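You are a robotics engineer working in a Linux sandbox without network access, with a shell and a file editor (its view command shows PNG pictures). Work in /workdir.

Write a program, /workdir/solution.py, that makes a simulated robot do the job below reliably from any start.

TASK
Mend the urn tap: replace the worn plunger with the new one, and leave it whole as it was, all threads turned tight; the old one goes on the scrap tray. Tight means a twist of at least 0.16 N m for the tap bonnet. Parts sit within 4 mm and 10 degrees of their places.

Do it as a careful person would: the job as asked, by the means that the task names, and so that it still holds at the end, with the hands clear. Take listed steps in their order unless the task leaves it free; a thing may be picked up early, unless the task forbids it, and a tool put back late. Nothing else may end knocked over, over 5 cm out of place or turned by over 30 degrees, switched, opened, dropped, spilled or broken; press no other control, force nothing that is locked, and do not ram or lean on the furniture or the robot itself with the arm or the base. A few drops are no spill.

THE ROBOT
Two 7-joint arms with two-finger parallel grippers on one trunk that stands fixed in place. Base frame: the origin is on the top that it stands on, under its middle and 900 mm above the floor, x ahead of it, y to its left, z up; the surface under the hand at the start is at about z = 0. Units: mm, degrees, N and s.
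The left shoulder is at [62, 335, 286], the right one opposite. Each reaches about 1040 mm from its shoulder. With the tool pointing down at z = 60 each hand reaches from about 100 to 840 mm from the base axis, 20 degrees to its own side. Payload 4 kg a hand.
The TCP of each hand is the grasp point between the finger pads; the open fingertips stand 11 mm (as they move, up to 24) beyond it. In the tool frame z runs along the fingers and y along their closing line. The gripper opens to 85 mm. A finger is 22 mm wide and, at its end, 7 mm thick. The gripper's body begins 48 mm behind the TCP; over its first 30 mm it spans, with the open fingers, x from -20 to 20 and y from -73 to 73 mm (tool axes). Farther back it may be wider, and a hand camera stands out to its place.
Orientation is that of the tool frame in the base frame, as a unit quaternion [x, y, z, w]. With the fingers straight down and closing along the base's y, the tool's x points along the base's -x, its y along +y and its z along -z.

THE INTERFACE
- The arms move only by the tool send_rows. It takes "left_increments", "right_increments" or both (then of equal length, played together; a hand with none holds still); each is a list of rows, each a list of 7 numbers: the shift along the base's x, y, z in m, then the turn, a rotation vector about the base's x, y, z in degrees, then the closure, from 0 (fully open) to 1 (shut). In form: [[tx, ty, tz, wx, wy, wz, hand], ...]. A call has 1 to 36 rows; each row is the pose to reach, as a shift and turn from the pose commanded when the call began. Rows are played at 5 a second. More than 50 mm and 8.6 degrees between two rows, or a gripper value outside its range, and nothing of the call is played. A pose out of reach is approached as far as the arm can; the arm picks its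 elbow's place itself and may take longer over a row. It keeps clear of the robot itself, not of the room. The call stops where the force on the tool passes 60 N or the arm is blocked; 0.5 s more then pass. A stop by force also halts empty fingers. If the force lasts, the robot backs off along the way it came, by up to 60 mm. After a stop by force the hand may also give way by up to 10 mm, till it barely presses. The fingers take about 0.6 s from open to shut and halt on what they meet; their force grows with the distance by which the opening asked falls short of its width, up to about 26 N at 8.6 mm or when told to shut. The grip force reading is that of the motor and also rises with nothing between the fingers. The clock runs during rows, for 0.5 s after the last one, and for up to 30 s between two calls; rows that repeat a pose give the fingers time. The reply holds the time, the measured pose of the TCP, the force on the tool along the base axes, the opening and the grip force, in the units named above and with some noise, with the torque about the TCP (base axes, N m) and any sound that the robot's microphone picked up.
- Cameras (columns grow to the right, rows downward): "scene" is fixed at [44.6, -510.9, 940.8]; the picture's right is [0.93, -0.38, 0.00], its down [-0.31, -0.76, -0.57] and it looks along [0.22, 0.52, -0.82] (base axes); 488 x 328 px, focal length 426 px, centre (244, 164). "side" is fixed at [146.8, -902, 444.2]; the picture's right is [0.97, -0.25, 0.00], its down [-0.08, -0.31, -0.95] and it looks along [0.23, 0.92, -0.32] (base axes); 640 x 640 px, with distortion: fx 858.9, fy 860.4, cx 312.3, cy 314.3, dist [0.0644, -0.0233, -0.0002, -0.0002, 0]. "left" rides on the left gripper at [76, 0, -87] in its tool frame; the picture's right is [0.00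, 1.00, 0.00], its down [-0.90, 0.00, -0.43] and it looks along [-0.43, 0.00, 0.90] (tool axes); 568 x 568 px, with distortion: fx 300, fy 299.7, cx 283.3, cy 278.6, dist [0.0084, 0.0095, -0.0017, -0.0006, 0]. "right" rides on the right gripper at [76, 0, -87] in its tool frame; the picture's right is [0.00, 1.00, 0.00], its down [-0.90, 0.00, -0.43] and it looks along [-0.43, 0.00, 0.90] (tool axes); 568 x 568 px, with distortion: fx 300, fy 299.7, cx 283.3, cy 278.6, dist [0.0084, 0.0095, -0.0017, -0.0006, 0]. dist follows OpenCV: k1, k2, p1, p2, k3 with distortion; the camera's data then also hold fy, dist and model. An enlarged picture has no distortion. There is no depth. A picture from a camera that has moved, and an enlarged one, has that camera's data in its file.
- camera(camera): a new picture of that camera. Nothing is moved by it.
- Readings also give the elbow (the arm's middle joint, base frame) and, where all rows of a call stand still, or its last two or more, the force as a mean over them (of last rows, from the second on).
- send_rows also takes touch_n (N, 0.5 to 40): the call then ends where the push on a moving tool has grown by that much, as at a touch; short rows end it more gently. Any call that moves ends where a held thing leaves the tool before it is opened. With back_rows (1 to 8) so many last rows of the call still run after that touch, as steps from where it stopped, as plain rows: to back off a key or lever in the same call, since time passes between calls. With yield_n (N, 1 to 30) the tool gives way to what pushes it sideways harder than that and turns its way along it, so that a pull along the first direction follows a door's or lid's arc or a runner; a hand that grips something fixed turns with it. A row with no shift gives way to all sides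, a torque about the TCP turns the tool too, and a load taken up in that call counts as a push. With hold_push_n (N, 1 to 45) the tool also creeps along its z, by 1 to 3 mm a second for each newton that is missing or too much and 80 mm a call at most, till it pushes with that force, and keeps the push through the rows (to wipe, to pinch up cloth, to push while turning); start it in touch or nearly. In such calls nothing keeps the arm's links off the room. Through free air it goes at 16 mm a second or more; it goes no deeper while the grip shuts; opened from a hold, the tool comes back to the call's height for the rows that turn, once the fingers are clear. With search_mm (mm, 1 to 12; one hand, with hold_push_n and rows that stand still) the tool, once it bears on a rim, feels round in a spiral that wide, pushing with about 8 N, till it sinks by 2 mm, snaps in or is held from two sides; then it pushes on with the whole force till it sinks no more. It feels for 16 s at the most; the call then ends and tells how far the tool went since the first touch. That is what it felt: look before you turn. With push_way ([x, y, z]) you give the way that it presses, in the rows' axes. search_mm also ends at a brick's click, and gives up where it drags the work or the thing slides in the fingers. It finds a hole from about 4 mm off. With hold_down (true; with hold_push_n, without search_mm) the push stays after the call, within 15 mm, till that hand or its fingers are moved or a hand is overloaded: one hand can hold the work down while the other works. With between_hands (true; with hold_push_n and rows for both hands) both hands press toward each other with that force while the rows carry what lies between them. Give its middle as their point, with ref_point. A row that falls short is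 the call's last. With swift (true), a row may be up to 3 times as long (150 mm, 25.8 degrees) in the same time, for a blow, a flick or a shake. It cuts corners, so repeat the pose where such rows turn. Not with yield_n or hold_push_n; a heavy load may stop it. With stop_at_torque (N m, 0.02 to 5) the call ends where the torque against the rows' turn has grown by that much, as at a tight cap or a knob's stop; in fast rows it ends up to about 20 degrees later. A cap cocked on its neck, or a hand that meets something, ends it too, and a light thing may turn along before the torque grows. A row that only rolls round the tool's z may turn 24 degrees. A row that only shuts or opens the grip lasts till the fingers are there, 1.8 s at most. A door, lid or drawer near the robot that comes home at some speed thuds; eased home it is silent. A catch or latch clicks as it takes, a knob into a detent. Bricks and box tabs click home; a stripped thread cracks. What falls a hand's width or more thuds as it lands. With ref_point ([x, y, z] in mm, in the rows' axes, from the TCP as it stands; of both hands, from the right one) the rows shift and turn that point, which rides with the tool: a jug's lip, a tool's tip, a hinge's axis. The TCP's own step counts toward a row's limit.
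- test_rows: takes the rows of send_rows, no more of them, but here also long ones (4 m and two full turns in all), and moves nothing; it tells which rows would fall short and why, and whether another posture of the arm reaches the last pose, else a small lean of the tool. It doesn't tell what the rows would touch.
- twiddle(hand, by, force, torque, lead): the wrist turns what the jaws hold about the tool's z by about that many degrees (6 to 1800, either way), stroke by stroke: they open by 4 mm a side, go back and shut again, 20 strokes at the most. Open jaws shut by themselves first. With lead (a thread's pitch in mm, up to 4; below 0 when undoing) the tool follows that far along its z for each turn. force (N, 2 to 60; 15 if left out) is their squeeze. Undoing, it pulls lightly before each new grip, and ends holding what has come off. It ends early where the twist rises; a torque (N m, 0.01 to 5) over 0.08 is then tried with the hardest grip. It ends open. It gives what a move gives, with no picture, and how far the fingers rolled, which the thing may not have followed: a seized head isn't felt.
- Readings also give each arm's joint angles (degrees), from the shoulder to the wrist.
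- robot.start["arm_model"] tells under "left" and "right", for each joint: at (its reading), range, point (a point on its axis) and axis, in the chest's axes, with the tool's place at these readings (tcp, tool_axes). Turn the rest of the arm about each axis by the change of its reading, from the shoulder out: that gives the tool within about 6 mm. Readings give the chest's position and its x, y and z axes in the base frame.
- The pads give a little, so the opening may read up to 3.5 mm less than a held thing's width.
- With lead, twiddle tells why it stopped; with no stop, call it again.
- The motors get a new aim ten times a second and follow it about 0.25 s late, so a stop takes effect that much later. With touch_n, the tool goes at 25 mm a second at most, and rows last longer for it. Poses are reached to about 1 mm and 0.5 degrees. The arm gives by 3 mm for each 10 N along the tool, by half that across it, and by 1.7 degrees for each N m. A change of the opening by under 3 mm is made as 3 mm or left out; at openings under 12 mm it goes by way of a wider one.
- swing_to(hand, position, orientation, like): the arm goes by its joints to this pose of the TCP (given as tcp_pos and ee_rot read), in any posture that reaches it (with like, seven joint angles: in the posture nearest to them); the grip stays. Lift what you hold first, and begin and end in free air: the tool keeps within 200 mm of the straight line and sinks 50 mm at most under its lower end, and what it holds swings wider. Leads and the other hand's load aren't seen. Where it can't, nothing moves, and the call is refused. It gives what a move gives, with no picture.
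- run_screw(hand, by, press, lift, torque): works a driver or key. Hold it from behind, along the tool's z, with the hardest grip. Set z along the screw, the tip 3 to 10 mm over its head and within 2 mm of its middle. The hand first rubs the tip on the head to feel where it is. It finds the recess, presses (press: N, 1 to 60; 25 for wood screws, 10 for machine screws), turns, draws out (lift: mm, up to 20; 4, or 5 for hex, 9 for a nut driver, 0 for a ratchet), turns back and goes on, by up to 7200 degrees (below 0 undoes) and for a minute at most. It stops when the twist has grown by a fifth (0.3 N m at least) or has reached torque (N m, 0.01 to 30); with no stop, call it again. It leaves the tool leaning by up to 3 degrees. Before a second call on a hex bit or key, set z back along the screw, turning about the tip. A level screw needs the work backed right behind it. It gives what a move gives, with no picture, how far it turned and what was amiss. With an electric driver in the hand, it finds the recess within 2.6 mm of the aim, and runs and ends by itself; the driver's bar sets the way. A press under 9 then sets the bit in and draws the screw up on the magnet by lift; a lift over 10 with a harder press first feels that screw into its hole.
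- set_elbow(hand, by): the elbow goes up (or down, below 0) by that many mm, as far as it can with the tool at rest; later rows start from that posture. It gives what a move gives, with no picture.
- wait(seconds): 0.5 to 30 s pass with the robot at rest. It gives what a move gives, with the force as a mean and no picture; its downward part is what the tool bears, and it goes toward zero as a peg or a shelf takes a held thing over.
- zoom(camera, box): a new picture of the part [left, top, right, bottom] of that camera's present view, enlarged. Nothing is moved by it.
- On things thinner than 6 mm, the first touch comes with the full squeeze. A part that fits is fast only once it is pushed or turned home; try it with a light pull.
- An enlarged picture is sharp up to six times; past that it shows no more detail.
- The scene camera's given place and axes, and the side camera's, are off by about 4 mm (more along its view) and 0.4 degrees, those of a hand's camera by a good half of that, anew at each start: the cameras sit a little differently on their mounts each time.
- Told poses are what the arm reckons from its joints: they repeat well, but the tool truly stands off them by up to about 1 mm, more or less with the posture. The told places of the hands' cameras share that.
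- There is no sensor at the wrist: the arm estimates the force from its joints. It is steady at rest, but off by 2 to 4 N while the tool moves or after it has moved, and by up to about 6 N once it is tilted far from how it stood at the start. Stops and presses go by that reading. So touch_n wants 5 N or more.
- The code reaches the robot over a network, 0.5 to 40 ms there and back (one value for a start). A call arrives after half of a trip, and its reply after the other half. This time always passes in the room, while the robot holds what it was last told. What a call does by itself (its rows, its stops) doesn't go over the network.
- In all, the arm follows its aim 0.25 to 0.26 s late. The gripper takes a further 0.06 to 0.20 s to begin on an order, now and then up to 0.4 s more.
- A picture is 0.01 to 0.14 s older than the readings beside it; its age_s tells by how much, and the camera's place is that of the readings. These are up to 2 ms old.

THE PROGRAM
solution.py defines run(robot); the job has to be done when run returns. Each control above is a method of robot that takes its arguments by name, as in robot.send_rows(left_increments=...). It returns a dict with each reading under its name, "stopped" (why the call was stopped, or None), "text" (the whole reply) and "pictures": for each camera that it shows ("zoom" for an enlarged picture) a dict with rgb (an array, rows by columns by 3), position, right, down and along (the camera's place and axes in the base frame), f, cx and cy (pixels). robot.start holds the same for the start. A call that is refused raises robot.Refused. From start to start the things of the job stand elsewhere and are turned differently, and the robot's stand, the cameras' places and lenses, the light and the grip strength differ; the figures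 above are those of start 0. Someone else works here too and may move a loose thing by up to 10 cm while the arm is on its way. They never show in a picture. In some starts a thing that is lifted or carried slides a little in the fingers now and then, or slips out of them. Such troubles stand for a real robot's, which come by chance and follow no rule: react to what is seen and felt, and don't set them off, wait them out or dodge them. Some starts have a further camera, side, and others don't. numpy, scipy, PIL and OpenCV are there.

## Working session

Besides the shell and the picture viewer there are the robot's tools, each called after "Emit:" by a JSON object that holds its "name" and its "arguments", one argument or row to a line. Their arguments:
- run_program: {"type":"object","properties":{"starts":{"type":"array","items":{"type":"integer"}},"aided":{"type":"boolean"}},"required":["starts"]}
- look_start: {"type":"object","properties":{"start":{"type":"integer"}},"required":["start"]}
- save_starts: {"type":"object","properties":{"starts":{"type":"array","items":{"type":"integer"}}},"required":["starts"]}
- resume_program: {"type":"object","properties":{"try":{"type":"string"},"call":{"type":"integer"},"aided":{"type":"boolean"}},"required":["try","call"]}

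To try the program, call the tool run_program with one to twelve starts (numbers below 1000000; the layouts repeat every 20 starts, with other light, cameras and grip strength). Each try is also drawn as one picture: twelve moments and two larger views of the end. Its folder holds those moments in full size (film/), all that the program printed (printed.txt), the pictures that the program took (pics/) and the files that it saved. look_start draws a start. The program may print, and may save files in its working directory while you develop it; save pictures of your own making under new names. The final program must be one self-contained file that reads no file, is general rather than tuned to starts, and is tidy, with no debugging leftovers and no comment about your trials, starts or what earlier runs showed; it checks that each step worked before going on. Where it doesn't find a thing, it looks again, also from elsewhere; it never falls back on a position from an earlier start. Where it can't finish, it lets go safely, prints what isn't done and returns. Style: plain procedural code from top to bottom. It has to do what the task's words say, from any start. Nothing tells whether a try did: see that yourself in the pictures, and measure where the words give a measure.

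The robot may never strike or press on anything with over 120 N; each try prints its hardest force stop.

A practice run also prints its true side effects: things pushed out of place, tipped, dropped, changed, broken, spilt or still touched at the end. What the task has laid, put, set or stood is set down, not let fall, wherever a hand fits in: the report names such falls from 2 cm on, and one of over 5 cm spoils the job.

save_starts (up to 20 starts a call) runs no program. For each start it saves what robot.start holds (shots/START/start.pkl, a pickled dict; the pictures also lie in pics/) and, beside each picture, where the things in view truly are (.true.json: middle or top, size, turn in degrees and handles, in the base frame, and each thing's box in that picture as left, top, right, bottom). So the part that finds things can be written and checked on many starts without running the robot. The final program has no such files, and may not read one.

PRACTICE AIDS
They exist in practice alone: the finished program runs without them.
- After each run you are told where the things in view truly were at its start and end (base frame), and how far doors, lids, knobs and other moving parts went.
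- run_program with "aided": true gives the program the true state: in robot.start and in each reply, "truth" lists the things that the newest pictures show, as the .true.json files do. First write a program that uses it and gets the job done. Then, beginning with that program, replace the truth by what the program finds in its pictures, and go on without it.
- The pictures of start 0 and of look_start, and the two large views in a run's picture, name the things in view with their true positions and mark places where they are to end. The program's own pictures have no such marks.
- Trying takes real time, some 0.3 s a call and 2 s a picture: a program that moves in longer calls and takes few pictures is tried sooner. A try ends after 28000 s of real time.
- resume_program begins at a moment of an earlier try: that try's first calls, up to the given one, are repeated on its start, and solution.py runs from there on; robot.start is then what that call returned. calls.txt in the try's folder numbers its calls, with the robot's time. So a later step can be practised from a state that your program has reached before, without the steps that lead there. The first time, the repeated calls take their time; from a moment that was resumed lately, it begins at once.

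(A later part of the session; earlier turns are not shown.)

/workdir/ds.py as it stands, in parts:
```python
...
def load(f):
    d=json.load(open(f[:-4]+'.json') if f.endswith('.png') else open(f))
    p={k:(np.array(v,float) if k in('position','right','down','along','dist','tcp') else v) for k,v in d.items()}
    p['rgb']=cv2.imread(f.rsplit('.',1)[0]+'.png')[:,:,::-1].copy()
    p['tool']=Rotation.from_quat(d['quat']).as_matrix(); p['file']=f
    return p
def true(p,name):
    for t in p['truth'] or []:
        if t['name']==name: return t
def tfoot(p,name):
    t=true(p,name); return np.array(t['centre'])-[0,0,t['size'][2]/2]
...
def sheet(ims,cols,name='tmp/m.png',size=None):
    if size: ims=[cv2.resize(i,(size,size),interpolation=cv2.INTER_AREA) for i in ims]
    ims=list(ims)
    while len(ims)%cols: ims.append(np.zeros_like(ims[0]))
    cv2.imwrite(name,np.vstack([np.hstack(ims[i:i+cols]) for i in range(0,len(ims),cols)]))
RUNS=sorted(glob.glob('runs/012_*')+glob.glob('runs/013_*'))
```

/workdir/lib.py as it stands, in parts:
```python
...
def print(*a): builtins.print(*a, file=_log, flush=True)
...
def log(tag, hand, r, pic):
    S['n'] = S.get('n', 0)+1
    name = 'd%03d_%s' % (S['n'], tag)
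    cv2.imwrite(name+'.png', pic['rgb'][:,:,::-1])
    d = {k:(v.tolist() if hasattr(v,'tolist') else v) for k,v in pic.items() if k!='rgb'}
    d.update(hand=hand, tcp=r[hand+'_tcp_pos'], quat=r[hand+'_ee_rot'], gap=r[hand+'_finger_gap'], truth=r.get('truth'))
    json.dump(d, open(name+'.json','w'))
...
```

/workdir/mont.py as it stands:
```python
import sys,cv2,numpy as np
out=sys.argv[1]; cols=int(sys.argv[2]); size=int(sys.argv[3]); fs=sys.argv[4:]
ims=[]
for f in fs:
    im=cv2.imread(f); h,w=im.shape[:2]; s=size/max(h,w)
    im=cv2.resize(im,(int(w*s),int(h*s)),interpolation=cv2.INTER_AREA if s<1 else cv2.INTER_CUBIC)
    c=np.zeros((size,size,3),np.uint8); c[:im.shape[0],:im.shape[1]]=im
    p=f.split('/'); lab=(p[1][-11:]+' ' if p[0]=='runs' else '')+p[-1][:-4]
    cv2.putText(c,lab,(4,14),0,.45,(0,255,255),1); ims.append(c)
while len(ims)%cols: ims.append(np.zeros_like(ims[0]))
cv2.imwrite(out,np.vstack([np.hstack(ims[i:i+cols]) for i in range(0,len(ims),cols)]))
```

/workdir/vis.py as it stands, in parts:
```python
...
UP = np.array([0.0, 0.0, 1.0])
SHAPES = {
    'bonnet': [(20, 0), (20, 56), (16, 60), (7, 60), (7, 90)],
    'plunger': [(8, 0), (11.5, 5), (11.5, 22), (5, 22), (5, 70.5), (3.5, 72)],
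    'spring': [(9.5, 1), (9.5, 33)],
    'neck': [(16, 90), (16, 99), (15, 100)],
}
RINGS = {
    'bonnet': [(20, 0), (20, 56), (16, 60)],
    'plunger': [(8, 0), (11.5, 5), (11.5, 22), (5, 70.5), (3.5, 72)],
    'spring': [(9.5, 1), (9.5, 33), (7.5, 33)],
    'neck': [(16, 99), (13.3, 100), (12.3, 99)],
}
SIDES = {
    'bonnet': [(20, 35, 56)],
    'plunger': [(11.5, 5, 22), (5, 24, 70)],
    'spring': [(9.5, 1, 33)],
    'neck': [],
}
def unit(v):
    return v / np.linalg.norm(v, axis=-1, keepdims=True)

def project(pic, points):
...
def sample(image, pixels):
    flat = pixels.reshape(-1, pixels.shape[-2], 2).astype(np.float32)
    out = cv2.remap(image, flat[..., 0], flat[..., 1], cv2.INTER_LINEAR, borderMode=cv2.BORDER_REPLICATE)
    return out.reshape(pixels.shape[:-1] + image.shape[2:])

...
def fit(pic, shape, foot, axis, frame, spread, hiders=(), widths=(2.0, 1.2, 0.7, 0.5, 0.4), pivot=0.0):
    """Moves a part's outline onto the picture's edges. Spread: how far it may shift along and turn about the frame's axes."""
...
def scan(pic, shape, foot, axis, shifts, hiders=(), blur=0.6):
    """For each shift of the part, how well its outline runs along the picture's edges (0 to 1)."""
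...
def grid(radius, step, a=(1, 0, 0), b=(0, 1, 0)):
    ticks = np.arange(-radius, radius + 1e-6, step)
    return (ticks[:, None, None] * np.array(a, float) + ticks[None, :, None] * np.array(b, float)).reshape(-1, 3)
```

View /workdir/tmp/m.png

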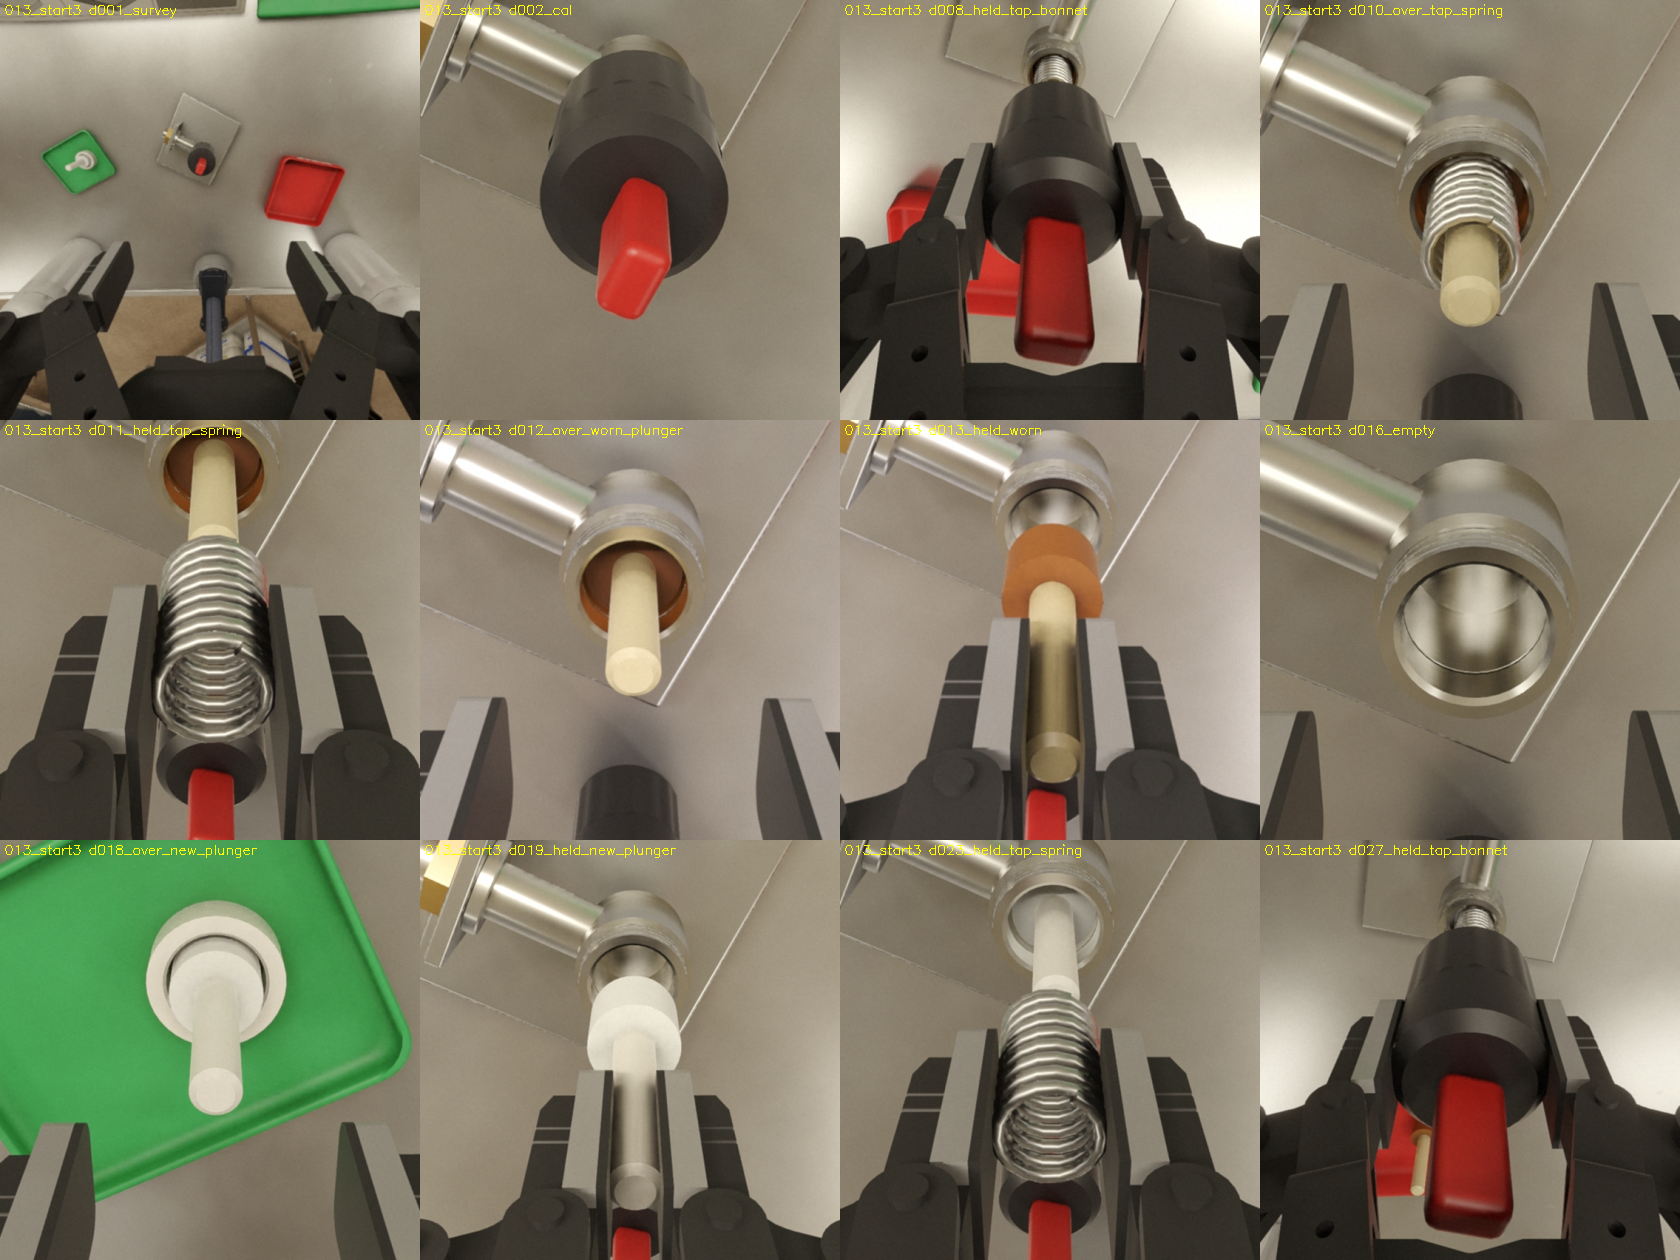

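```bash
cd /workdir && cat > t2.py <<'EOF'
from ds import *
import vis, pickle
from scipy.optimize import least_squares
# calibrate with the bonnet's top ring only
vis.RINGS['bonnet']=[(20,56),(16,60)]; vis.SIDES['bonnet']=[]
import sys
r1,h1,r2=[float(x) for x in sys.argv[1:4]]
vis.RINGS['bonnet']=[(r1,h1),(r2,60)]
vis.SHAPES['bonnet']=[(r1,0),(r1,h1),(r2,60),(8,60),(8,90)]
out={}
for run in RUNS:
    fs=sorted(glob.glob(run+'/d*_cal.png'))
    obs=[]
    for f in fs:
        p=load(f); foot=tfoot(p,'tap bonnet')
        g=grid(8,.5); s=scan(p,'bonnet',foot,UP,g); f0=foot+g[s.argmax()]
        fo,a,q=fit(p,'bonnet',f0,UP,np.eye(3),[4,4,8,.01,.01,.01])
        obs.append((p,fo+60*UP,q))
    def res(v,sel,rot):
        P=np.r_[v[:2],150]; o=[]
        for p,top,q in [obs[i] for i in sel]:
            ray=p['tool'].T@(top-p['position']); d=np.linalg.norm(ray)
            ray=Rotation.from_rotvec(v[5:8]*rot,degrees=True).apply(ray)/d
            rel=p['tool'].T@(P-p['position'])-v[2:5]
            o+=list((rel-(rel@ray)*ray)/0.3)
        return np.r_[o,v[2:5]/4,v[5:8]/0.25]
    v0=np.r_[foot[:2],np.zeros(6)]
    a=least_squares(res,v0,args=(range(6),1)); b=least_squares(res,v0,args=([0,1,5],0))
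    P=np.r_[a.x[:2],150]
    ratio=[np.linalg.norm(top-p['position'])-np.linalg.norm(P-p['position']-p['tool']@a.x[2:5]) for p,top,q in obs]
    print(run[5:],'dP',(a.x[:2]-foot[:2]).round(1),'dt',a.x[2:5].round(1),'dr',a.x[5:].round(2),'rms %.2f'%(0.3*np.sqrt(np.mean(a.fun[:18]**2))),'| 3v dP',(b.x[:2]-a.x[:2]).round(1),'dt',b.x[2:5].round(1),'dist err',np.round(ratio,1),'q %.2f'%min(o[2] for o in obs))
    out[run]=a.x
pickle.dump(out,open('tmp/cal.pkl','wb'))
EOF
python3 t2.py 20 56 16; cat runs/013_start6/log.txt | tail -22
```

```text
012_start2 dP [ 0.6 -0.9] dt [ 1.1  2.2 -3.3] dr [ 0.03  0.12 -0.01] rms 0.07 | 3v dP [-0.   0.1] dt [-0.1  2.1  0. ] dist err [-5.8 -5.7 -8.3 -8.5 -8.7 -5.8] q 0.92
012_start5 dP [-0.2  1. ] dt [-0.6 -0.2 -1.5] dr [-0.02  0.03  0.  ] rms 0.07 | 3v dP [ 0.1 -0. ] dt [-0.9 -0.1 -0.4] dist err [ -8.3  -8.  -11.  -10.9 -10.8  -8. ] q 0.93
013_start1 dP [-0.8 -0.3] dt [-0.2  0.8 -3.2] dr [0.24 0.09 0.  ] rms 0.10 | 3v dP [-0.   0.1] dt [-1.2  0.2 -0.4] dist err [-7.2 -6.9 -9.7 -9.5 -9.5 -7. ] q 0.87
013_start10 dP [ 0.2 -0.2] dt [-2.8  0.7 -2.9] dr [-0.05  0.02 -0.  ] rms 0.08 | 3v dP [-0.1  0. ] dt [-3.4  0.8 -1.5] dist err [-6.3 -6.5 -9.5 -9.1 -9.  -6.2] q 0.90
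013_start11 dP [ 1.2 -0.8] dt [-0.9  2.5 -2.7] dr [-0.12  0.05 -0.01] rms 0.07 | 3v dP [-0.1 -0. ] dt [-1.7  2.8 -0.7] dist err [-6.4 -6.7 -9.3 -9.1 -9.3 -6.4] q 0.92
013_start12 dP [-0.5  0.4] dt [-0.3 -1.3 -1.1] dr [0.01 0.02 0.01] rms 0.05 | 3v dP [ 0. -0.] dt [-0.5 -1.3 -0.5] dist err [ -9.2  -8.8 -11.5 -11.5 -11.4  -9. ] q 0.92
013_start3 dP [-1.3 -0.9] dt [ 0.2  0.1 -3.2] dr [0.14 0.11 0.  ] rms 0.18 | 3v dP [-0.2  0.2] dt [-0.9 -0.3 -0.4] dist err [ -7.7  -7.4 -10.  -10.4 -10.5  -7.6] q 0.93
013_start4 dP [1.6 0.5] dt [-0.8 -0.4 -3.5] dr [0.06 0.09 0.01] rms 0.12 | 3v dP [-0.   0.2] dt [-1.8 -0.6 -0.8] dist err [ -7.9  -7.1  -9.6 -10.  -10.1  -7.9] q 0.93
013_start6 dP [-1.3 -0.5] dt [ 0.4 -0.5 -3.7] dr [0.07 0.12 0.  ] rms 0.11 | 3v dP [-0.1  0. ] dt [-0.8 -0.7 -0.4] dist err [-5.1 -5.2 -7.7 -7.9 -7.7 -5.4] q 0.94
013_start7 dP [ 0.6 -0.9] dt [ 0.5 -1.2 -1.8] dr [0.1  0.06 0.01] rms 0.06 | 3v dP [-0.   0.1] dt [-0.2 -1.4 -0.1] dist err [ -9.1  -8.7 -11.5 -11.6 -11.6  -9. ] q 0.90
013_start8 dP [-0.5  0.1] dt [-0.5  2.4 -3.5] dr [ 0.02  0.09 -0.01] rms 0.09 | 3v dP [-0.  -0.1] dt [-1.5  2.4 -0.7] dist err [-6.8 -6.9 -9.5 -9.2 -9.4 -6.7] q 0.93
013_start9 dP [0.3 0.6] dt [-2.6  0.1 -2.9] dr [-0.04  0.03 -0.  ] rms 0.07 | 3v dP [ 0.  -0.1] dt [-3.2  0.3 -1.4] dist err [ -9.3  -8.9 -11.6 -11.7 -11.2  -8.9] q 0.92
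      T tap bonnet [162.0, -31.0, 146.0] -56.0 1 [101.0, 191.0]
put tap bonnet t=101 [142.4, 119.1, 50.0] yaw 178.7 F [-0.9, 0.9, 1.4] Mz 0.09 g 41.2 38.6 ['stopped in row 6 (left hand): the force on the tool changed by as much as was asked; the commanded pose now li']
      T tap bonnet [145.0, 118.0, 45.0] -141.0 0 [0.0, 90.0]
grip tap spring t=111 [162.5, -30.3, 128.5] yaw 178.7 F [-0.3, -0.1, 0.1] Mz 0.11 g 19.6 38.9 
put tap spring t=118 [287.5, -113.6, 40.5] yaw 178.9 F [-0.8, 0.8, 1.9] Mz 0.07 g 19.6 38.9 ['stopped in row 7 (left hand): the force on the tool changed by as much as was asked; the commanded pose now li']
      T tap spring [287.0, -113.0, 17.0] -59.0 0 [0.0, 34.0]
grip worn plunger t=134 [161.6, -29.8, 134.7] yaw 178.9 F [-2.0, -0.2, 2.0] Mz 0.04 g 10.0 38.4 
put worn plunger t=143 [235.6, -254.1, 111.4] yaw 179.0 F [-0.8, -0.1, 0.7] Mz -0.17 g 9.6 38.6 
      T worn plunger [236.0, -255.0, 40.0] -46.0 0 [4.0, 76.0]
grip new plunger t=162 [300.3, 195.7, 73.0] yaw 179.1 F [-0.9, 1.4, 1.0] Mz 0.0 g 10.0 38.9 
insert t=170 [163.0, -29.5, 162.4] yaw 179.2 F [-0.6, 0.0, 1.5] Mz -0.01 g 10.0 38.4 ['stopped in row 8 (left hand): the force on the tool changed by as much as was asked; the commanded pose now li']
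      T new plunger [161.0, -31.0, 130.0] -98.0 1 [94.0, 166.0]
grip tap spring t=180 [286.4, -113.0, 40.1] yaw 179.3 F [-1.1, 0.9, 0.6] Mz 0.08 g 19.6 38.9 
spring on t=185 [161.2, -30.1, 182.2] yaw 179.2 F [-0.8, 0.3, 0.1] Mz -0.04 g 19.6 39.2 ['stopped in row 5 (left hand): the force on the tool changed by as much as was asked; the commanded pose now li']
      T tap spring [105.0, -150.0, 9.0] -11.0 90 [-3.0, 22.0]
grip tap bonnet t=196 [145.1, 118.2, 49.8] yaw 179.1 F [-0.5, 1.2, 0.4] Mz 0.0 g 41.2 38.6 
!! SLID tap bonnet (array([-0.2,  1. ,  4.3]), 1) [-1.7 -0.3  3.7] 1 t 198.2 200.9 tcp [162.7 -30.4 204.7]
bonnet on t=205 [161.4, -30.5, 164.2] yaw -102.5 F [-0.5, 0.0, 1.5] Mz -0.06 g 41.2 38.7 ['stopped in row 17 (left hand): the force on the tool changed by as much as was asked; the commanded pose now l']
      T tap bonnet [161.0, -32.0, 160.0] -62.0 1 [115.0, 206.0]
twiddle {'by': 200, 'force': 30, 'lead': 2.5, 'torque': 0.3} t=260 [161.8, -29.6, 157.1] yaw -159.5 F [-1.0, -0.6, 1.8] Mz 0.05 g 0.0 29.9 ['fingers rolled: 0.0', 'strokes: 0', 'stopped: the jaws are shut, and hold nothing']
      T tap bonnet [265.0, -92.0, 24.0] 50.0 116 [-14.0, 62.0]
yaw0 -59.0
```

```bash
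cd /workdir && python3 t2.py 21 56 17 && cat > t3.py <<'EOF'
from ds import *
import vis, pickle, sys
cal=pickle.load(open('tmp/cal.pkl','rb'))
def corrected(f):
    p=load(f); v=cal[f.rsplit('/',1)[0]]
    if p['hand']=='left':
        p['position']=p['position']+p['tool']@v[2:5]
        R=p['tool']@Rotation.from_rotvec(v[5:8],degrees=True).as_matrix()@p['tool'].T
        for k in('right','down','along'): p[k]=R@p[k]
    return p
def profile(p,foot,rs,hs,arcs):
    sm=cv2.GaussianBlur(np.log(p['rgb'].astype(np.float32)+25),(0,0),1.0)
    gx,gy=cv2.Sobel(sm,-1,1,0,scale=1/8),cv2.Sobel(sm,-1,0,1,scale=1/8)
    xx,yy,xy=(gx*gx).sum(2),(gy*gy).sum(2),(gx*gy).sum(2)
    T=np.dstack([xx-yy,2*xy])/(np.sqrt(xx+yy)+1e-4)[...,None]/(np.sqrt(xx+yy)+.05)[...,None]
    fr=unit((p['position']-foot)*[1,1,0]); sd=np.cross(UP,fr)
    t=np.radians(np.concatenate([np.arange(a,b,3.) for a,b in arcs]))[:,None]
    rad=np.cos(t)*fr+np.sin(t)*sd; way=np.cos(t)*sd-np.sin(t)*fr
    out=np.zeros((len(hs),len(rs)))
    for i,h in enumerate(hs):
        P=foot+h*UP+rs[:,None,None]*rad
        px=project(p,P); tg=unit(project(p,P+.1*way)-px)
        n=tg[...,::-1]*[1,-1]; d=np.stack([n[...,0]**2-n[...,1]**2,2*n[...,0]*n[...,1]],-1)
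        out[i]=(sample(T,px)*d).sum(-1).mean(-1)
    return out
def peaks(m,rs,hs,n=10):
    from scipy.ndimage import maximum_filter
    I=np.argwhere((m==maximum_filter(m,9))); I=sorted(I,key=lambda i:-m[tuple(i)])[:n]
    return ' '.join('(%.1f,%.1f):%.2f'%(rs[j],hs[i],m[i,j]) for i,j in I)
if __name__=='__main__':
    rs=np.arange(12,24,.1); hs=np.arange(-5,66,.2)
    for name,arcs in(('front',[(-80,80)]),('all',[(-150,150)])):
        m=0;n=0
        for run in RUNS[:8]:
            for f in sorted(glob.glob(run+'/d*_cal.png')):
                p=corrected(f); m=m+profile(p,np.r_[cal[run][:2],90],rs,hs,arcs); n+=1
        print('bonnet',name,peaks(m/n,rs,hs))
    rs=np.arange(9,19,.1); hs=np.arange(60,105,.2)
    for name,arcs in(('front',[(-80,80)]),('back',[(100,260)]),('all',[(-180,180)])):
        m=0;n=0
        for run in RUNS:
            for f in sorted(glob.glob(run+'/d*_empty.png')):
                p=corrected(f); m=m+profile(p,np.r_[cal[run][:2],0],rs,hs,arcs); n+=1
        print('neck',name,peaks(m/n,rs,hs))
EOF
python3 t3.py
```

```text
012_start2 dP [ 0.6 -0.9] dt [ 1.1  2.2 -3.4] dr [ 0.03  0.12 -0.01] rms 0.07 | 3v dP [-0.   0.1] dt [-0.1  2.1 -0. ] dist err [3.5 3.4 3.8 3.6 3.4 3.4] q 0.92
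012_start5 dP [-0.2  1. ] dt [-0.6 -0.2 -1.6] dr [-0.03  0.03  0.  ] rms 0.08 | 3v dP [ 0.1 -0. ] dt [-1.  -0.1 -0.5] dist err [0.7 0.9 1.  0.9 1.1 1. ] q 0.94
013_start1 dP [-0.8 -0.3] dt [-0.2  0.8 -3.2] dr [0.24 0.09 0.  ] rms 0.10 | 3v dP [-0.   0.1] dt [-1.2  0.2 -0.4] dist err [1.9 2.1 2.2 2.4 2.3 2. ] q 0.88
013_start10 dP [ 0.2 -0.2] dt [-2.8  0.7 -2.9] dr [-0.05  0.02 -0.  ] rms 0.08 | 3v dP [-0.1  0. ] dt [-3.4  0.8 -1.6] dist err [2.9 2.6 2.5 2.9 3.  2.9] q 0.89
013_start11 dP [ 1.2 -0.8] dt [-0.9  2.5 -2.9] dr [-0.11  0.06 -0.01] rms 0.07 | 3v dP [-0.1 -0. ] dt [-1.8  2.8 -0.7] dist err [2.6 2.3 2.5 2.7 2.6 2.6] q 0.93
013_start12 dP [-0.5  0.4] dt [-0.3 -1.3 -1.2] dr [0.01 0.02 0.01] rms 0.05 | 3v dP [ 0. -0.] dt [-0.6 -1.3 -0.5] dist err [-0.4 -0.1  0.1  0.1  0.2 -0.1] q 0.92
013_start3 dP [-1.3 -0.9] dt [ 0.1  0.1 -3.3] dr [0.14 0.11 0.  ] rms 0.18 | 3v dP [-0.2  0.2] dt [-0.9 -0.3 -0.4] dist err [1.5 1.7 1.9 1.6 1.4 1.4] q 0.92
013_start4 dP [1.5 0.5] dt [-0.8 -0.4 -3.6] dr [0.06 0.09 0.01] rms 0.12 | 3v dP [-0.   0.2] dt [-1.9 -0.6 -0.8] dist err [1.2 1.8 2.3 2.  1.7 1.2] q 0.93
013_start6 dP [-1.3 -0.5] dt [ 0.4 -0.5 -3.7] dr [0.07 0.12 0.  ] rms 0.11 | 3v dP [-0.1  0. ] dt [-0.8 -0.7 -0.5] dist err [4.3 4.  4.5 4.3 4.4 3.9] q 0.94
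013_start7 dP [ 0.6 -0.9] dt [ 0.4 -1.2 -1.9] dr [0.1  0.06 0.01] rms 0.06 | 3v dP [-0.   0.1] dt [-0.3 -1.4 -0.1] dist err [-0.1  0.2  0.2  0.1  0.2 -0.1] q 0.91
013_start8 dP [-0.5  0.1] dt [-0.5  2.3 -3.6] dr [ 0.02  0.09 -0.01] rms 0.09 | 3v dP [-0.  -0.1] dt [-1.6  2.3 -0.8] dist err [2.4 2.2 2.6 2.7 2.6 2.4] q 0.92
013_start9 dP [0.3 0.6] dt [-2.6  0.1 -3. ] dr [-0.04  0.03 -0.  ] rms 0.07 | 3v dP [ 0.  -0.1] dt [-3.2  0.3 -1.5] dist err [-0.4 -0.   0.1  0.2  0.6  0. ] q 0.91
bonnet front (20.8,56.0):0.63 (21.1,5.2):0.52 (16.9,60.2):0.41 (21.5,34.2):0.26 (21.4,25.2):0.18 (21.4,17.8):0.18 (21.5,27.2):0.18 (21.4,22.2):0.18 (20.7,42.8):0.17 (16.5,36.4):0.12
bonnet all (20.8,56.0):0.72 (16.9,60.0):0.36 (21.2,5.8):0.31 (21.5,34.4):0.19 (17.9,64.2):0.19 (17.5,62.8):0.18 (21.5,25.8):0.14 (21.5,23.4):0.14 (21.5,21.4):0.14 (23.7,46.4):0.13
neck front (11.9,100.4):0.58 (13.0,103.4):0.56 (16.1,104.8):0.36 (15.6,102.0):0.36 (15.5,100.6):0.35 (16.0,96.8):0.32 (14.9,93.0):0.31 (14.5,90.6):0.29 (14.1,89.4):0.28 (10.9,90.0):0.27
neck back (12.6,94.0):0.54 (12.0,95.2):0.53 (13.4,103.8):0.43 (12.2,103.0):0.39 (9.2,100.4):0.34 (18.0,92.6):0.21 (17.1,97.2):0.20 (9.0,91.4):0.20 (16.6,102.4):0.18 (12.2,70.4):0.05
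neck all (13.3,104.2):0.45 (12.3,102.8):0.42 (11.1,97.4):0.40 (12.3,94.6):0.39 (13.7,91.2):0.33 (15.3,100.2):0.27 (15.9,96.4):0.25 (14.6,98.4):0.25 (15.8,103.8):0.25 (15.6,87.4):0.23
```

```bash
cd /workdir && cat > t2.py <<'EOF'
from ds import *
import vis, pickle
from scipy.optimize import least_squares
vis.SIDES['bonnet']=[]
vis.RINGS['bonnet']=[(21,52),(17,56)]
vis.SHAPES['bonnet']=[(21,0),(21,52),(17,56),(8,56),(8,90)]
out={}
for run in RUNS:
    fs=sorted(glob.glob(run+'/d*_cal.png'))
    obs=[]
    for f in fs:
        p=load(f); foot=tfoot(p,'tap bonnet')
        g=grid(8,.5); s=scan(p,'bonnet',foot,UP,g); f0=foot+g[s.argmax()]
        fo,a,q=fit(p,'bonnet',f0,UP,np.eye(3),[4,4,8,.01,.01,.01])
        obs.append((p,fo+52*UP,q))
    def res(v,sel,rot):
        P=np.r_[v[:2],142]; o=[]
        for p,top,q in [obs[i] for i in sel]:
            ray=p['tool'].T@(top-p['position']); d=np.linalg.norm(ray)
            ray=Rotation.from_rotvec(v[5:8]*rot,degrees=True).apply(ray)/d
            rel=p['tool'].T@(P-p['position'])-v[2:5]
            o+=list((rel-(rel@ray)*ray)/0.15)+[(rel@ray-d)/0.4]
        return np.r_[o,v[2:5]/3,v[5:8]/0.2]
    v0=np.r_[foot[:2],np.zeros(6)]
    a=least_squares(res,v0,args=(range(6),1)); b=least_squares(res,v0,args=([0,1,5],0)); c=least_squares(res,v0,args=([0,1,3,5],1))
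    print(run[5:],'dP',(a.x[:2]-foot[:2]).round(1),'dt',a.x[2:5].round(1),'dr',a.x[5:].round(2),'rms %.2f'%(np.sqrt(np.mean(a.fun[:24]**2))),'| 3v',(b.x-a.x)[:5].round(1),'4v',(c.x-a.x)[:7].round(2),'derr',(a.fun[3:24:4]*.4).round(1))
    out[run]=a.x
pickle.dump(out,open('tmp/cal.pkl','wb'))
EOF
python3 t2.py; python3 t3.py
```

```text
012_start2 dP [ 0.6 -0.9] dt [ 3.2  2.4 -2.4] dr [ 0.06 -0.09 -0.02] rms 0.45 | 3v [-0.   0.  -0.3 -0.1  0. ] 4v [-0.02  0.01 -0.03  0.17  0.07  0.06  0.  ] derr [ 0.1  0.1 -0.4 -0.1  0.1  0.1]
012_start5 dP [-0.2  1. ] dt [-0.1 -0.2  1.6] dr [-0.04 -0.02  0.  ] rms 0.44 | 3v [ 0.1 -0.  -0.1  0.1  0. ] 4v [ 0.05 -0.01 -0.16 -0.28 -0.03 -0.1   0.06] derr [ 0.2  0.  -0.1 -0.  -0.1 -0. ]
013_start1 dP [-0.8 -0.3] dt [ 0.9  1.2 -1.1] dr [ 0.34 -0.01  0.  ] rms 0.52 | 3v [ 0.   0.1 -0.1 -1.   0.2] 4v [-0.    0.02 -0.09 -0.23  0.03 -0.08  0.02] derr [ 0.3  0.  -0.  -0.3 -0.3  0.2]
013_start10 dP [ 0.2 -0.2] dt [-1.2  0.6 -1.3] dr [-0.07 -0.16 -0.01] rms 0.48 | 3v [-0.1 -0.  -0.5  0.2 -0.2] 4v [-0.07  0.01  0.13 -0.12  0.08 -0.04 -0.06] derr [-0.1  0.2  0.2 -0.1 -0.2 -0.1]
013_start11 dP [ 1.2 -0.8] dt [ 0.5  2.4 -1. ] dr [-0.14 -0.1  -0.02] rms 0.40 | 3v [-0.1 -0.  -0.3  0.4 -0. ] 4v [-0.06 -0.03 -0.09  0.08 -0.01  0.02  0.02] derr [-0.   0.3  0.  -0.2 -0.1 -0. ]
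013_start12 dP [-0.5  0.4] dt [-0.4 -1.3  2.8] dr [0.02 0.05 0.01] rms 0.42 | 3v [ 0.  -0.   0.1 -0.   0.2] 4v [ 0.03 -0.03 -0.12 -0.11  0.04 -0.04  0.04] derr [ 0.4  0.1 -0.1 -0.2 -0.2  0.1]
013_start3 dP [-1.3 -0.9] dt [ 0.9  0.2 -0.7] dr [0.18 0.05 0.01] rms 1.02 | 3v [-0.2  0.2  0.1 -0.6  0.1] 4v [-0.15  0.16  0.73  0.03  0.42  0.03 -0.29] derr [ 0.1 -0.1 -0.3 -0.1  0.2  0.2]
013_start4 dP [1.6 0.5] dt [-0.  -0.3 -1.1] dr [0.09 0.03 0.02] rms 0.83 | 3v [-0.   0.2 -0.  -0.3  0.3] 4v [-0.04  0.16 -0.    0.14  0.17  0.07 -0.02] derr [ 0.5 -0.1 -0.6 -0.3 -0.   0.5]
013_start6 dP [-1.3 -0.5] dt [ 2.9 -0.5 -3.3] dr [ 0.08 -0.14 -0.  ] rms 0.70 | 3v [-0.2  0.  -0.5 -0.2  0. ] 4v [-0.14  0.    0.06 -0.07  0.22 -0.03 -0.06] derr [ 0.   0.2 -0.3 -0.1 -0.3  0.4]
013_start7 dP [ 0.6 -0.9] dt [ 0.3 -1.   1.9] dr [0.13 0.09 0.  ] rms 0.36 | 3v [-0.   0.1  0.2 -0.4  0.2] 4v [-0.02  0.07  0.18  0.01  0.14  0.01 -0.07] derr [ 0.1 -0.1 -0.1 -0.  -0.1  0.2]
013_start8 dP [-0.5  0.1] dt [ 0.8  2.4 -1.8] dr [ 0.03 -0.03 -0.02] rms 0.55 | 3v [-0.  -0.1 -0.2 -0.   0.1] 4v [-0.01 -0.11 -0.27 -0.22 -0.04 -0.1   0.09] derr [ 0.1  0.3 -0.2 -0.3 -0.2  0.1]
013_start9 dP [0.3 0.6] dt [-2.7  0.1  0.9] dr [-0.05  0.07 -0.  ] rms 0.51 | 3v [ 0.  -0.1  0.1  0.2  0.3] 4v [ 0.02 -0.06  0.16 -0.11  0.19 -0.05 -0.07] derr [ 0.4  0.1 -0.  -0.1 -0.5  0. ]
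bonnet front (21.0,52.0):0.67 (21.3,1.0):0.54 (17.0,56.0):0.44 (21.7,30.2):0.28 (21.0,27.4):0.23 (21.6,20.6):0.19 (21.6,13.0):0.19 (21.6,18.2):0.19 (21.7,23.2):0.19 (20.7,41.0):0.18
bonnet all (21.0,52.0):0.75 (17.0,56.0):0.39 (21.4,1.6):0.32 (18.1,60.2):0.20 (21.7,30.2):0.20 (21.3,43.0):0.16 (21.7,19.4):0.15 (21.7,21.8):0.14 (21.7,14.0):0.14 (23.9,41.8):0.14
neck front (12.2,97.2):0.57 (13.3,100.0):0.53 (16.2,100.6):0.41 (15.8,98.2):0.38 (16.0,92.8):0.32 (14.9,88.8):0.31 (14.8,87.2):0.29 (17.8,89.6):0.28 (11.0,87.4):0.27 (10.9,86.0):0.27
neck back (12.3,90.6):0.57 (13.5,100.2):0.51 (12.4,99.2):0.46 (9.5,96.4):0.34 (14.2,95.8):0.32 (17.2,93.6):0.23 (18.3,88.6):0.23 (16.1,100.0):0.22 (9.0,88.0):0.20 (9.0,86.2):0.20
neck all (13.4,100.4):0.49 (12.5,99.0):0.46 (11.2,93.6):0.41 (12.3,90.6):0.41 (16.0,100.2):0.29 (15.3,96.8):0.29 (16.0,92.8):0.26 (14.8,94.8):0.26 (15.8,83.4):0.24 (17.8,89.6):0.24
```

```bash
cd /workdir && cat > t4.py <<'EOF'
from t3 import *
def avg(tag,footf,rs,hs,sets,n=8,pick=None):
    for name,arcs in sets:
        m=0;k=0
        for run in RUNS:
            if run.endswith('start6'): continue
            fs=sorted(glob.glob(run+'/d*_%s.png'%tag))
            for f in (fs if pick is None else fs[pick:pick+1]):
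                p=corrected(f); m=m+profile(p,footf(p,run),rs,hs,arcs); k+=1
        print(tag,name,k,peaks(m/k,rs,hs,n))
vis.RINGS['neck']=[(13.4,100),(12.4,99),(16,100)]
def neck(p,run):
    f,a,q=fit(p,'neck',np.r_[cal[run][:2],0],UP,np.eye(3),[1,1,.1,.01,.01,.01],[('plunger',np.r_[cal[run][:2],66],UP)],widths=(.7,.5,.4))
    return f
S3=(('front',[(-80,80)]),('back',[(100,260)]),('all',[(-180,180)]))
avg('fitted_new',lambda p,run:neck(p,run)+[0,0,66],np.arange(2,8,.1),np.arange(60,80,.2),S3,4)
avg('fitted_new',lambda p,run:neck(p,run)+[0,0,66],np.arange(3,14,.1),np.arange(15,30,.2),S3[:1],4)
avg('over_tap_spring',lambda p,run:neck(p,run)+[0,0,66],np.arange(2,8,.1),np.arange(60,80,.2),S3,4,0)
def held(p,run):
    return p['tcp']+p['tool'][:,2]*69
avg('held_new_plunger',held,np.arange(3,14,.1),np.arange(-5,30,.2),S3[:1],8)
avg('held_new_plunger',held,np.arange(2,8,.1),np.arange(60,80,.2),S3,4)
vis.RINGS['plunger']=[(5,70.5),(3.5,72),(11.5,22)]
def newp(p,run):
    foot=tfoot(p,'new plunger')
    g=grid(3,.3); s=scan(p,'plunger',foot,UP,g); f0=foot+g[s.argmax()]
    return fit(p,'plunger',f0,UP,np.eye(3),[1,1,.1,.01,.01,.01],widths=(.7,.5,.4))[0]
avg('over_new_plunger',newp,np.arange(9,20,.1),np.arange(-5,30,.2),S3,6)
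ims=[cv2.imread(f) for f in ['runs/013_start3/d010_over_tap_spring.png','runs/013_start3/d022_over_tap_spring.png','runs/013_start4/d022_over_tap_spring.png','runs/013_start8/d023_held_tap_spring.png','runs/013_start3/d019_held_new_plunger.png','runs/013_start3/d015_scrapped.png']]
sheet(ims,3)
EOF
python3 t4.py
```

```text
fitted_new front 8 (5.8,71.2):0.24 (4.9,69.8):0.23 (5.1,63.4):0.06 (4.4,73.2):0.06
fitted_new back 8 (4.4,71.4):0.54 (5.1,63.2):0.05 (6.8,71.8):0.04 (2.0,61.8):0.03
fitted_new all 8 (5.0,70.2):0.35 (5.1,63.4):0.08 (2.0,64.2):0.06 (2.0,68.8):0.02
fitted_new front 8 (11.5,29.8):0.62 (12.1,29.8):0.50 (9.3,29.8):0.37 (7.1,24.2):0.33
over_tap_spring front 11 (5.3,70.8):0.51 (7.8,60.4):0.29 (5.5,60.0):0.26 (3.7,72.2):0.26
over_tap_spring back 11 (5.2,70.6):0.65 (3.4,73.2):0.46 (7.6,60.0):0.14 (6.4,60.0):0.10
over_tap_spring all 11 (5.2,70.6):0.59 (3.7,72.2):0.35 (7.7,60.0):0.22 (5.4,60.0):0.22
held_new_plunger front 8 (11.1,-1.0):0.25 (12.0,19.2):0.18 (11.3,7.2):0.16 (11.3,24.0):0.12 (13.2,-4.8):0.12 (7.0,21.8):0.09 (6.0,24.4):0.08 (6.0,19.2):0.08
held_new_plunger front 8 (4.5,79.2):0.12 (4.5,71.4):0.11 (3.4,78.0):0.10 (4.3,67.6):0.08
held_new_plunger back 8 (4.0,70.4):0.22 (4.5,70.0):0.22 (2.0,64.0):0.10 (2.0,60.6):0.09
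held_new_plunger all 8 (3.9,70.6):0.17 (5.0,69.4):0.13 (4.3,68.0):0.12 (4.5,79.2):0.11
over_new_plunger front 10 (13.0,13.6):0.84 (11.8,12.4):0.82 (18.0,0.2):0.80 (18.1,14.8):0.71 (11.8,22.6):0.59 (17.0,29.0):0.39
over_new_plunger back 10 (18.2,13.8):0.63 (11.6,22.6):0.26 (12.2,20.8):0.26 (13.2,17.8):0.24 (17.1,29.2):0.02 (18.1,26.6):0.01
over_new_plunger all 10 (18.0,14.4):0.68 (13.6,16.0):0.52 (13.3,17.6):0.50 (11.7,22.2):0.45 (11.8,12.4):0.43 (18.2,1.2):0.41
```

View /workdir/tmp/m.png

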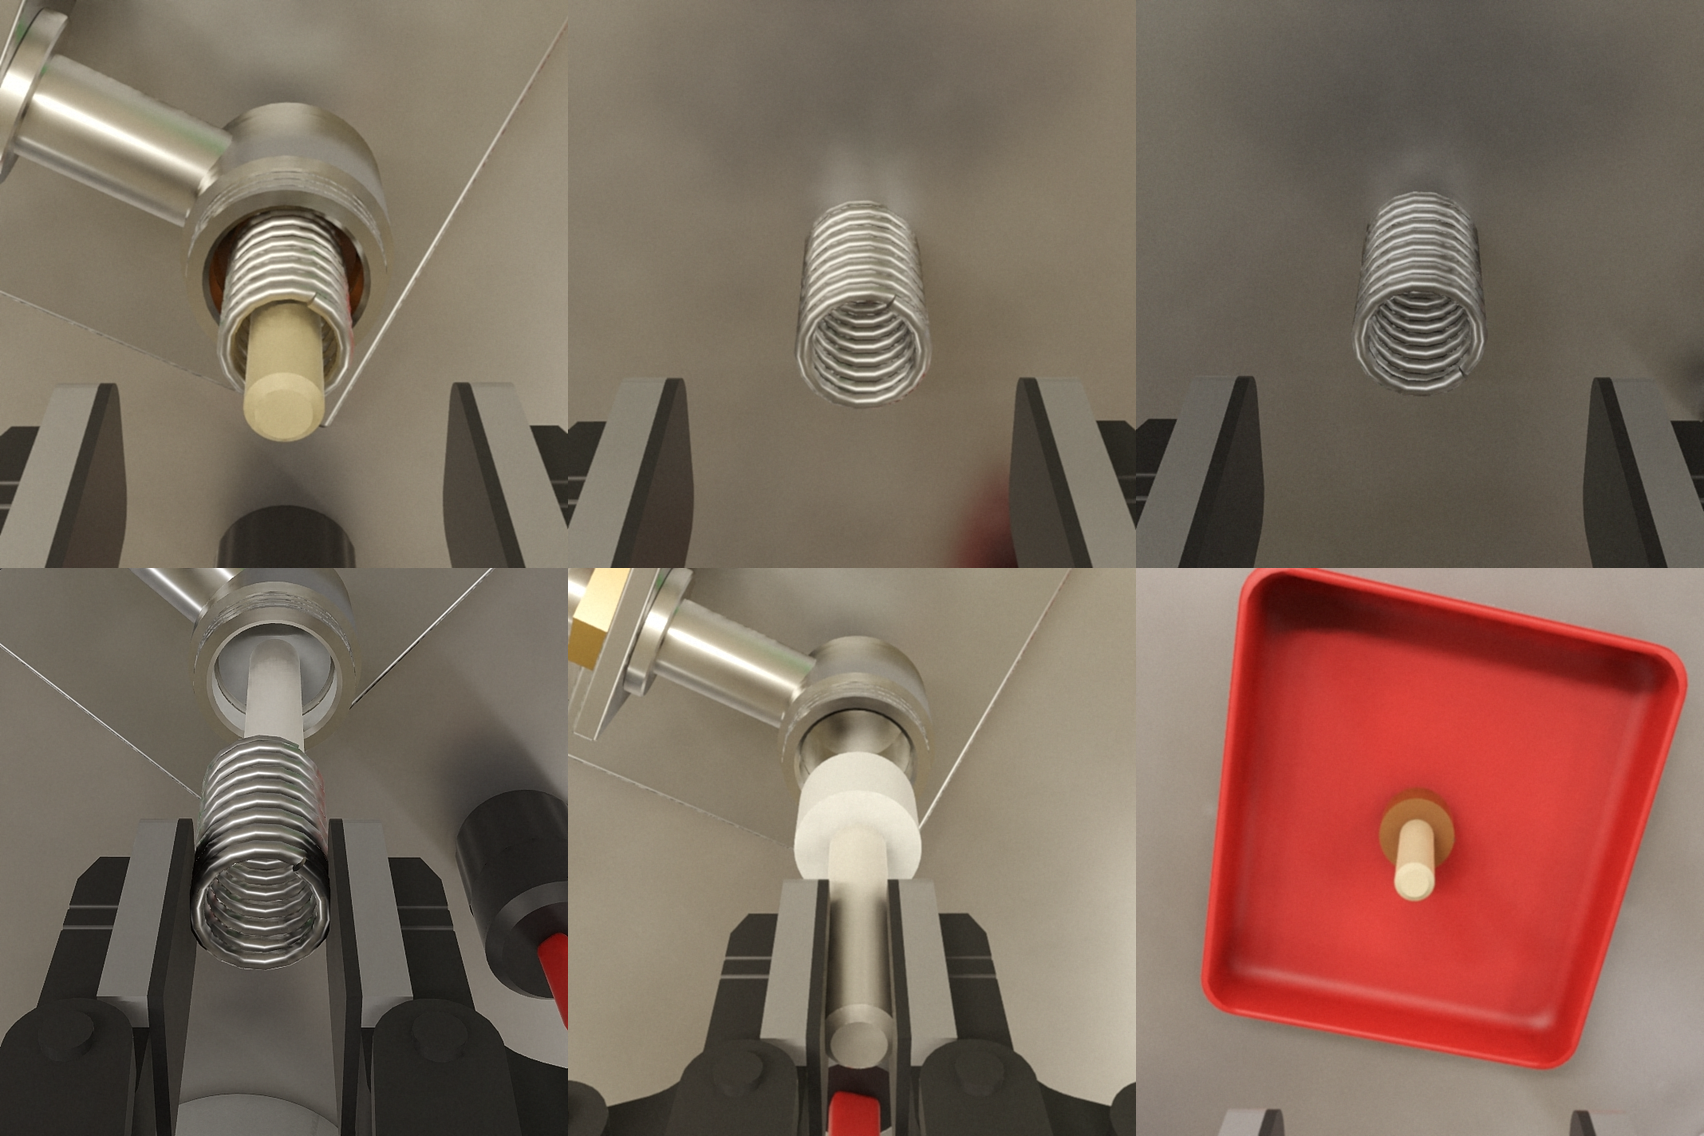

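```bash
cd /workdir
ls shots/0 shots/0/pics; python3 - <<'EOF'
import json,glob,numpy as np
for s in range(20):
    T={}
    for f in glob.glob('shots/%d/pics/*.true.json'%s):
        d=json.load(open(f)); d=d['things'] if isinstance(d,dict) else d
        for t in d: T[t['name']]=t
    def rr(n):
        if n not in T: return '-'
        c=np.array(T[n]['centre'][:2]); return '(%4d,%4d) L%3d R%3d'%(*c,np.linalg.norm(c-[62,335]),np.linalg.norm(c-[62,-335]))
    print('%2d'%s,'tap',rr('tap bonnet'),'| new',rr('new plunger'),'| scrap',rr('scrap tray'),'|',[ (n[:5],T[n]['centre'][:2]) for n in T if n not in('tap bonnet','new plunger','scrap tray','urn tap body','spares tray','worn plunger','tap spring')])
EOF
```

```text
shots/0:
pics
start.pkl

shots/0/pics:
000_left.json
000_left.png
000_left.true.json
000_right.json
000_right.png
000_right.true.json
000_scene.json
000_scene.png
000_scene.true.json
000_side.json
000_side.png
000_side.true.json
 0 tap ( 225, -71) L437 R310 | new ( 267, 158) L270 R533 | scrap ( 281,-260) L634 R231 | [('urn t', [662.0, 120.0]), ('chopp', [650.0, -320.0])]
 1 tap ( 287,  66) L350 R459 | new ( 336, 312) L274 R702 | scrap ( 205,-153) L508 R231 | [('urn t', [603.0, 302.0]), ('chopp', [650.0, -220.0])]
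 2 tap ( 157, -57) L403 R293 | new ( 269, 114) L302 R494 | scrap ( 278,-262) L634 R228 | [('urn t', [586.0, 77.0]), ('chopp', [600.0, -420.0])]
 3 tap ( 326,  12) L417 R436 | new ( 303, 257) L253 R639 | scrap ( 223,-196) L554 R212 | [('urn t', [626.0, 151.0])]
 4 tap ( 371, -71) L510 R406 | new ( 274, 161) L274 R539 | scrap ( 311,-298) L680 R251 | [('urn t', [622.0, 112.0]), ('chopp', [650.0, -370.0])]
 5 tap ( 142,  61) L285 R404 | new ( 244, 219) L215 R583 | scrap ( 255,-182) L551 R246 | [('urn t', [496.0, 171.0]), ('chopp', [600.0, -320.0])]
 6 tap ( 162, -30) L378 R320 | new ( 300, 195) L276 R580 | scrap ( 234,-255) L614 R189 | [('urn t', [582.0, 156.0]), ('chopp', [600.0, -320.0])]
 7 tap ( 352, -79) L505 R386 | new ( 300, 116) L323 R509 | scrap ( 251,-319) L680 R189 | [('chopp', [650.0, -420.0]), ('urn t', [628.0, 120.0])]
 8 tap ( 261, -19) L406 R373 | new ( 211, 165) L226 R521 | scrap ( 214,-297) L650 R156 | [('urn t', [560.0, 81.0])]
 9 tap ( 161,  11) L338 R359 | new ( 216, 253) L174 R607 | scrap ( 199,-196) L548 R195 | [('urn t', [512.0, 221.0]), ('chopp', [550.0, -270.0])]
10 tap ( 200,  65) L303 R423 | new ( 236, 223) L206 R584 | scrap ( 264,-175) L548 R257 | [('urn t', [486.0, 209.0]), ('chopp', [550.0, -270.0])]
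11 tap ( 280, 127) L301 R510 | new ( 203, 306) L143 R656 | scrap ( 149, -88) L431 R261 | [('urn t', [551.0, 264.0]), ('chopp', [550.0, -220.0])]
12 tap ( 244,  -3) L383 R378 | new ( 207, 190) L205 R544 | scrap ( 208,-215) L569 R188 | [('urn t', [513.0, 203.0]), ('chopp', [600.0, -320.0])]
13 tap ( 281,  64) L348 R455 | new ( 269, 247) L224 R617 | scrap ( 255,-161) L532 R259 | [('urn t', [592.0, 245.0])]
14 tap ( 166, 119) L239 R465 | new ( 219, 321) L157 R674 | scrap ( 230,-158) L520 R244 | [('urn t', [499.0, 281.0]), ('chopp', [550.0, -220.0])]
15 tap ( 285, -82) L472 R337 | new ( 235, 134) L265 R499 | scrap ( 292,-319) L693 R230 | [('urn t', [568.0, 78.0]), ('chopp', [600.0, -370.0])]
16 tap ( 209,  35) L334 R398 | new ( 324, 179) L304 R576 | scrap ( 367,-218) L631 R326 | [('urn t', [531.0, 200.0]), ('chopp', [650.0, -320.0])]
17 tap ( 206,  17) L349 R380 | new ( 305, 214) L271 R600 | scrap ( 294,-209) L591 R264 | [('urn t', [611.0, 238.0])]
18 tap ( 234,  28) L351 R401 | new ( 237, 190) L227 R553 | scrap ( 140,-166) L507 R186 | [('urn t', [514.0, 141.0]), ('chopp', [550.0, -320.0])]
19 tap ( 170,  11) L341 R362 | new ( 322, 159) L313 R558 | scrap ( 333,-275) L667 R277 | [('chopp', [650.0, -370.0]), ('urn t', [661.0, 112.0])]
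```

```bash
cd /workdir && python3 mont.py tmp/m.png 4 450 runs/01[23]_*/d001_survey.png
```

```text
(no output)
```

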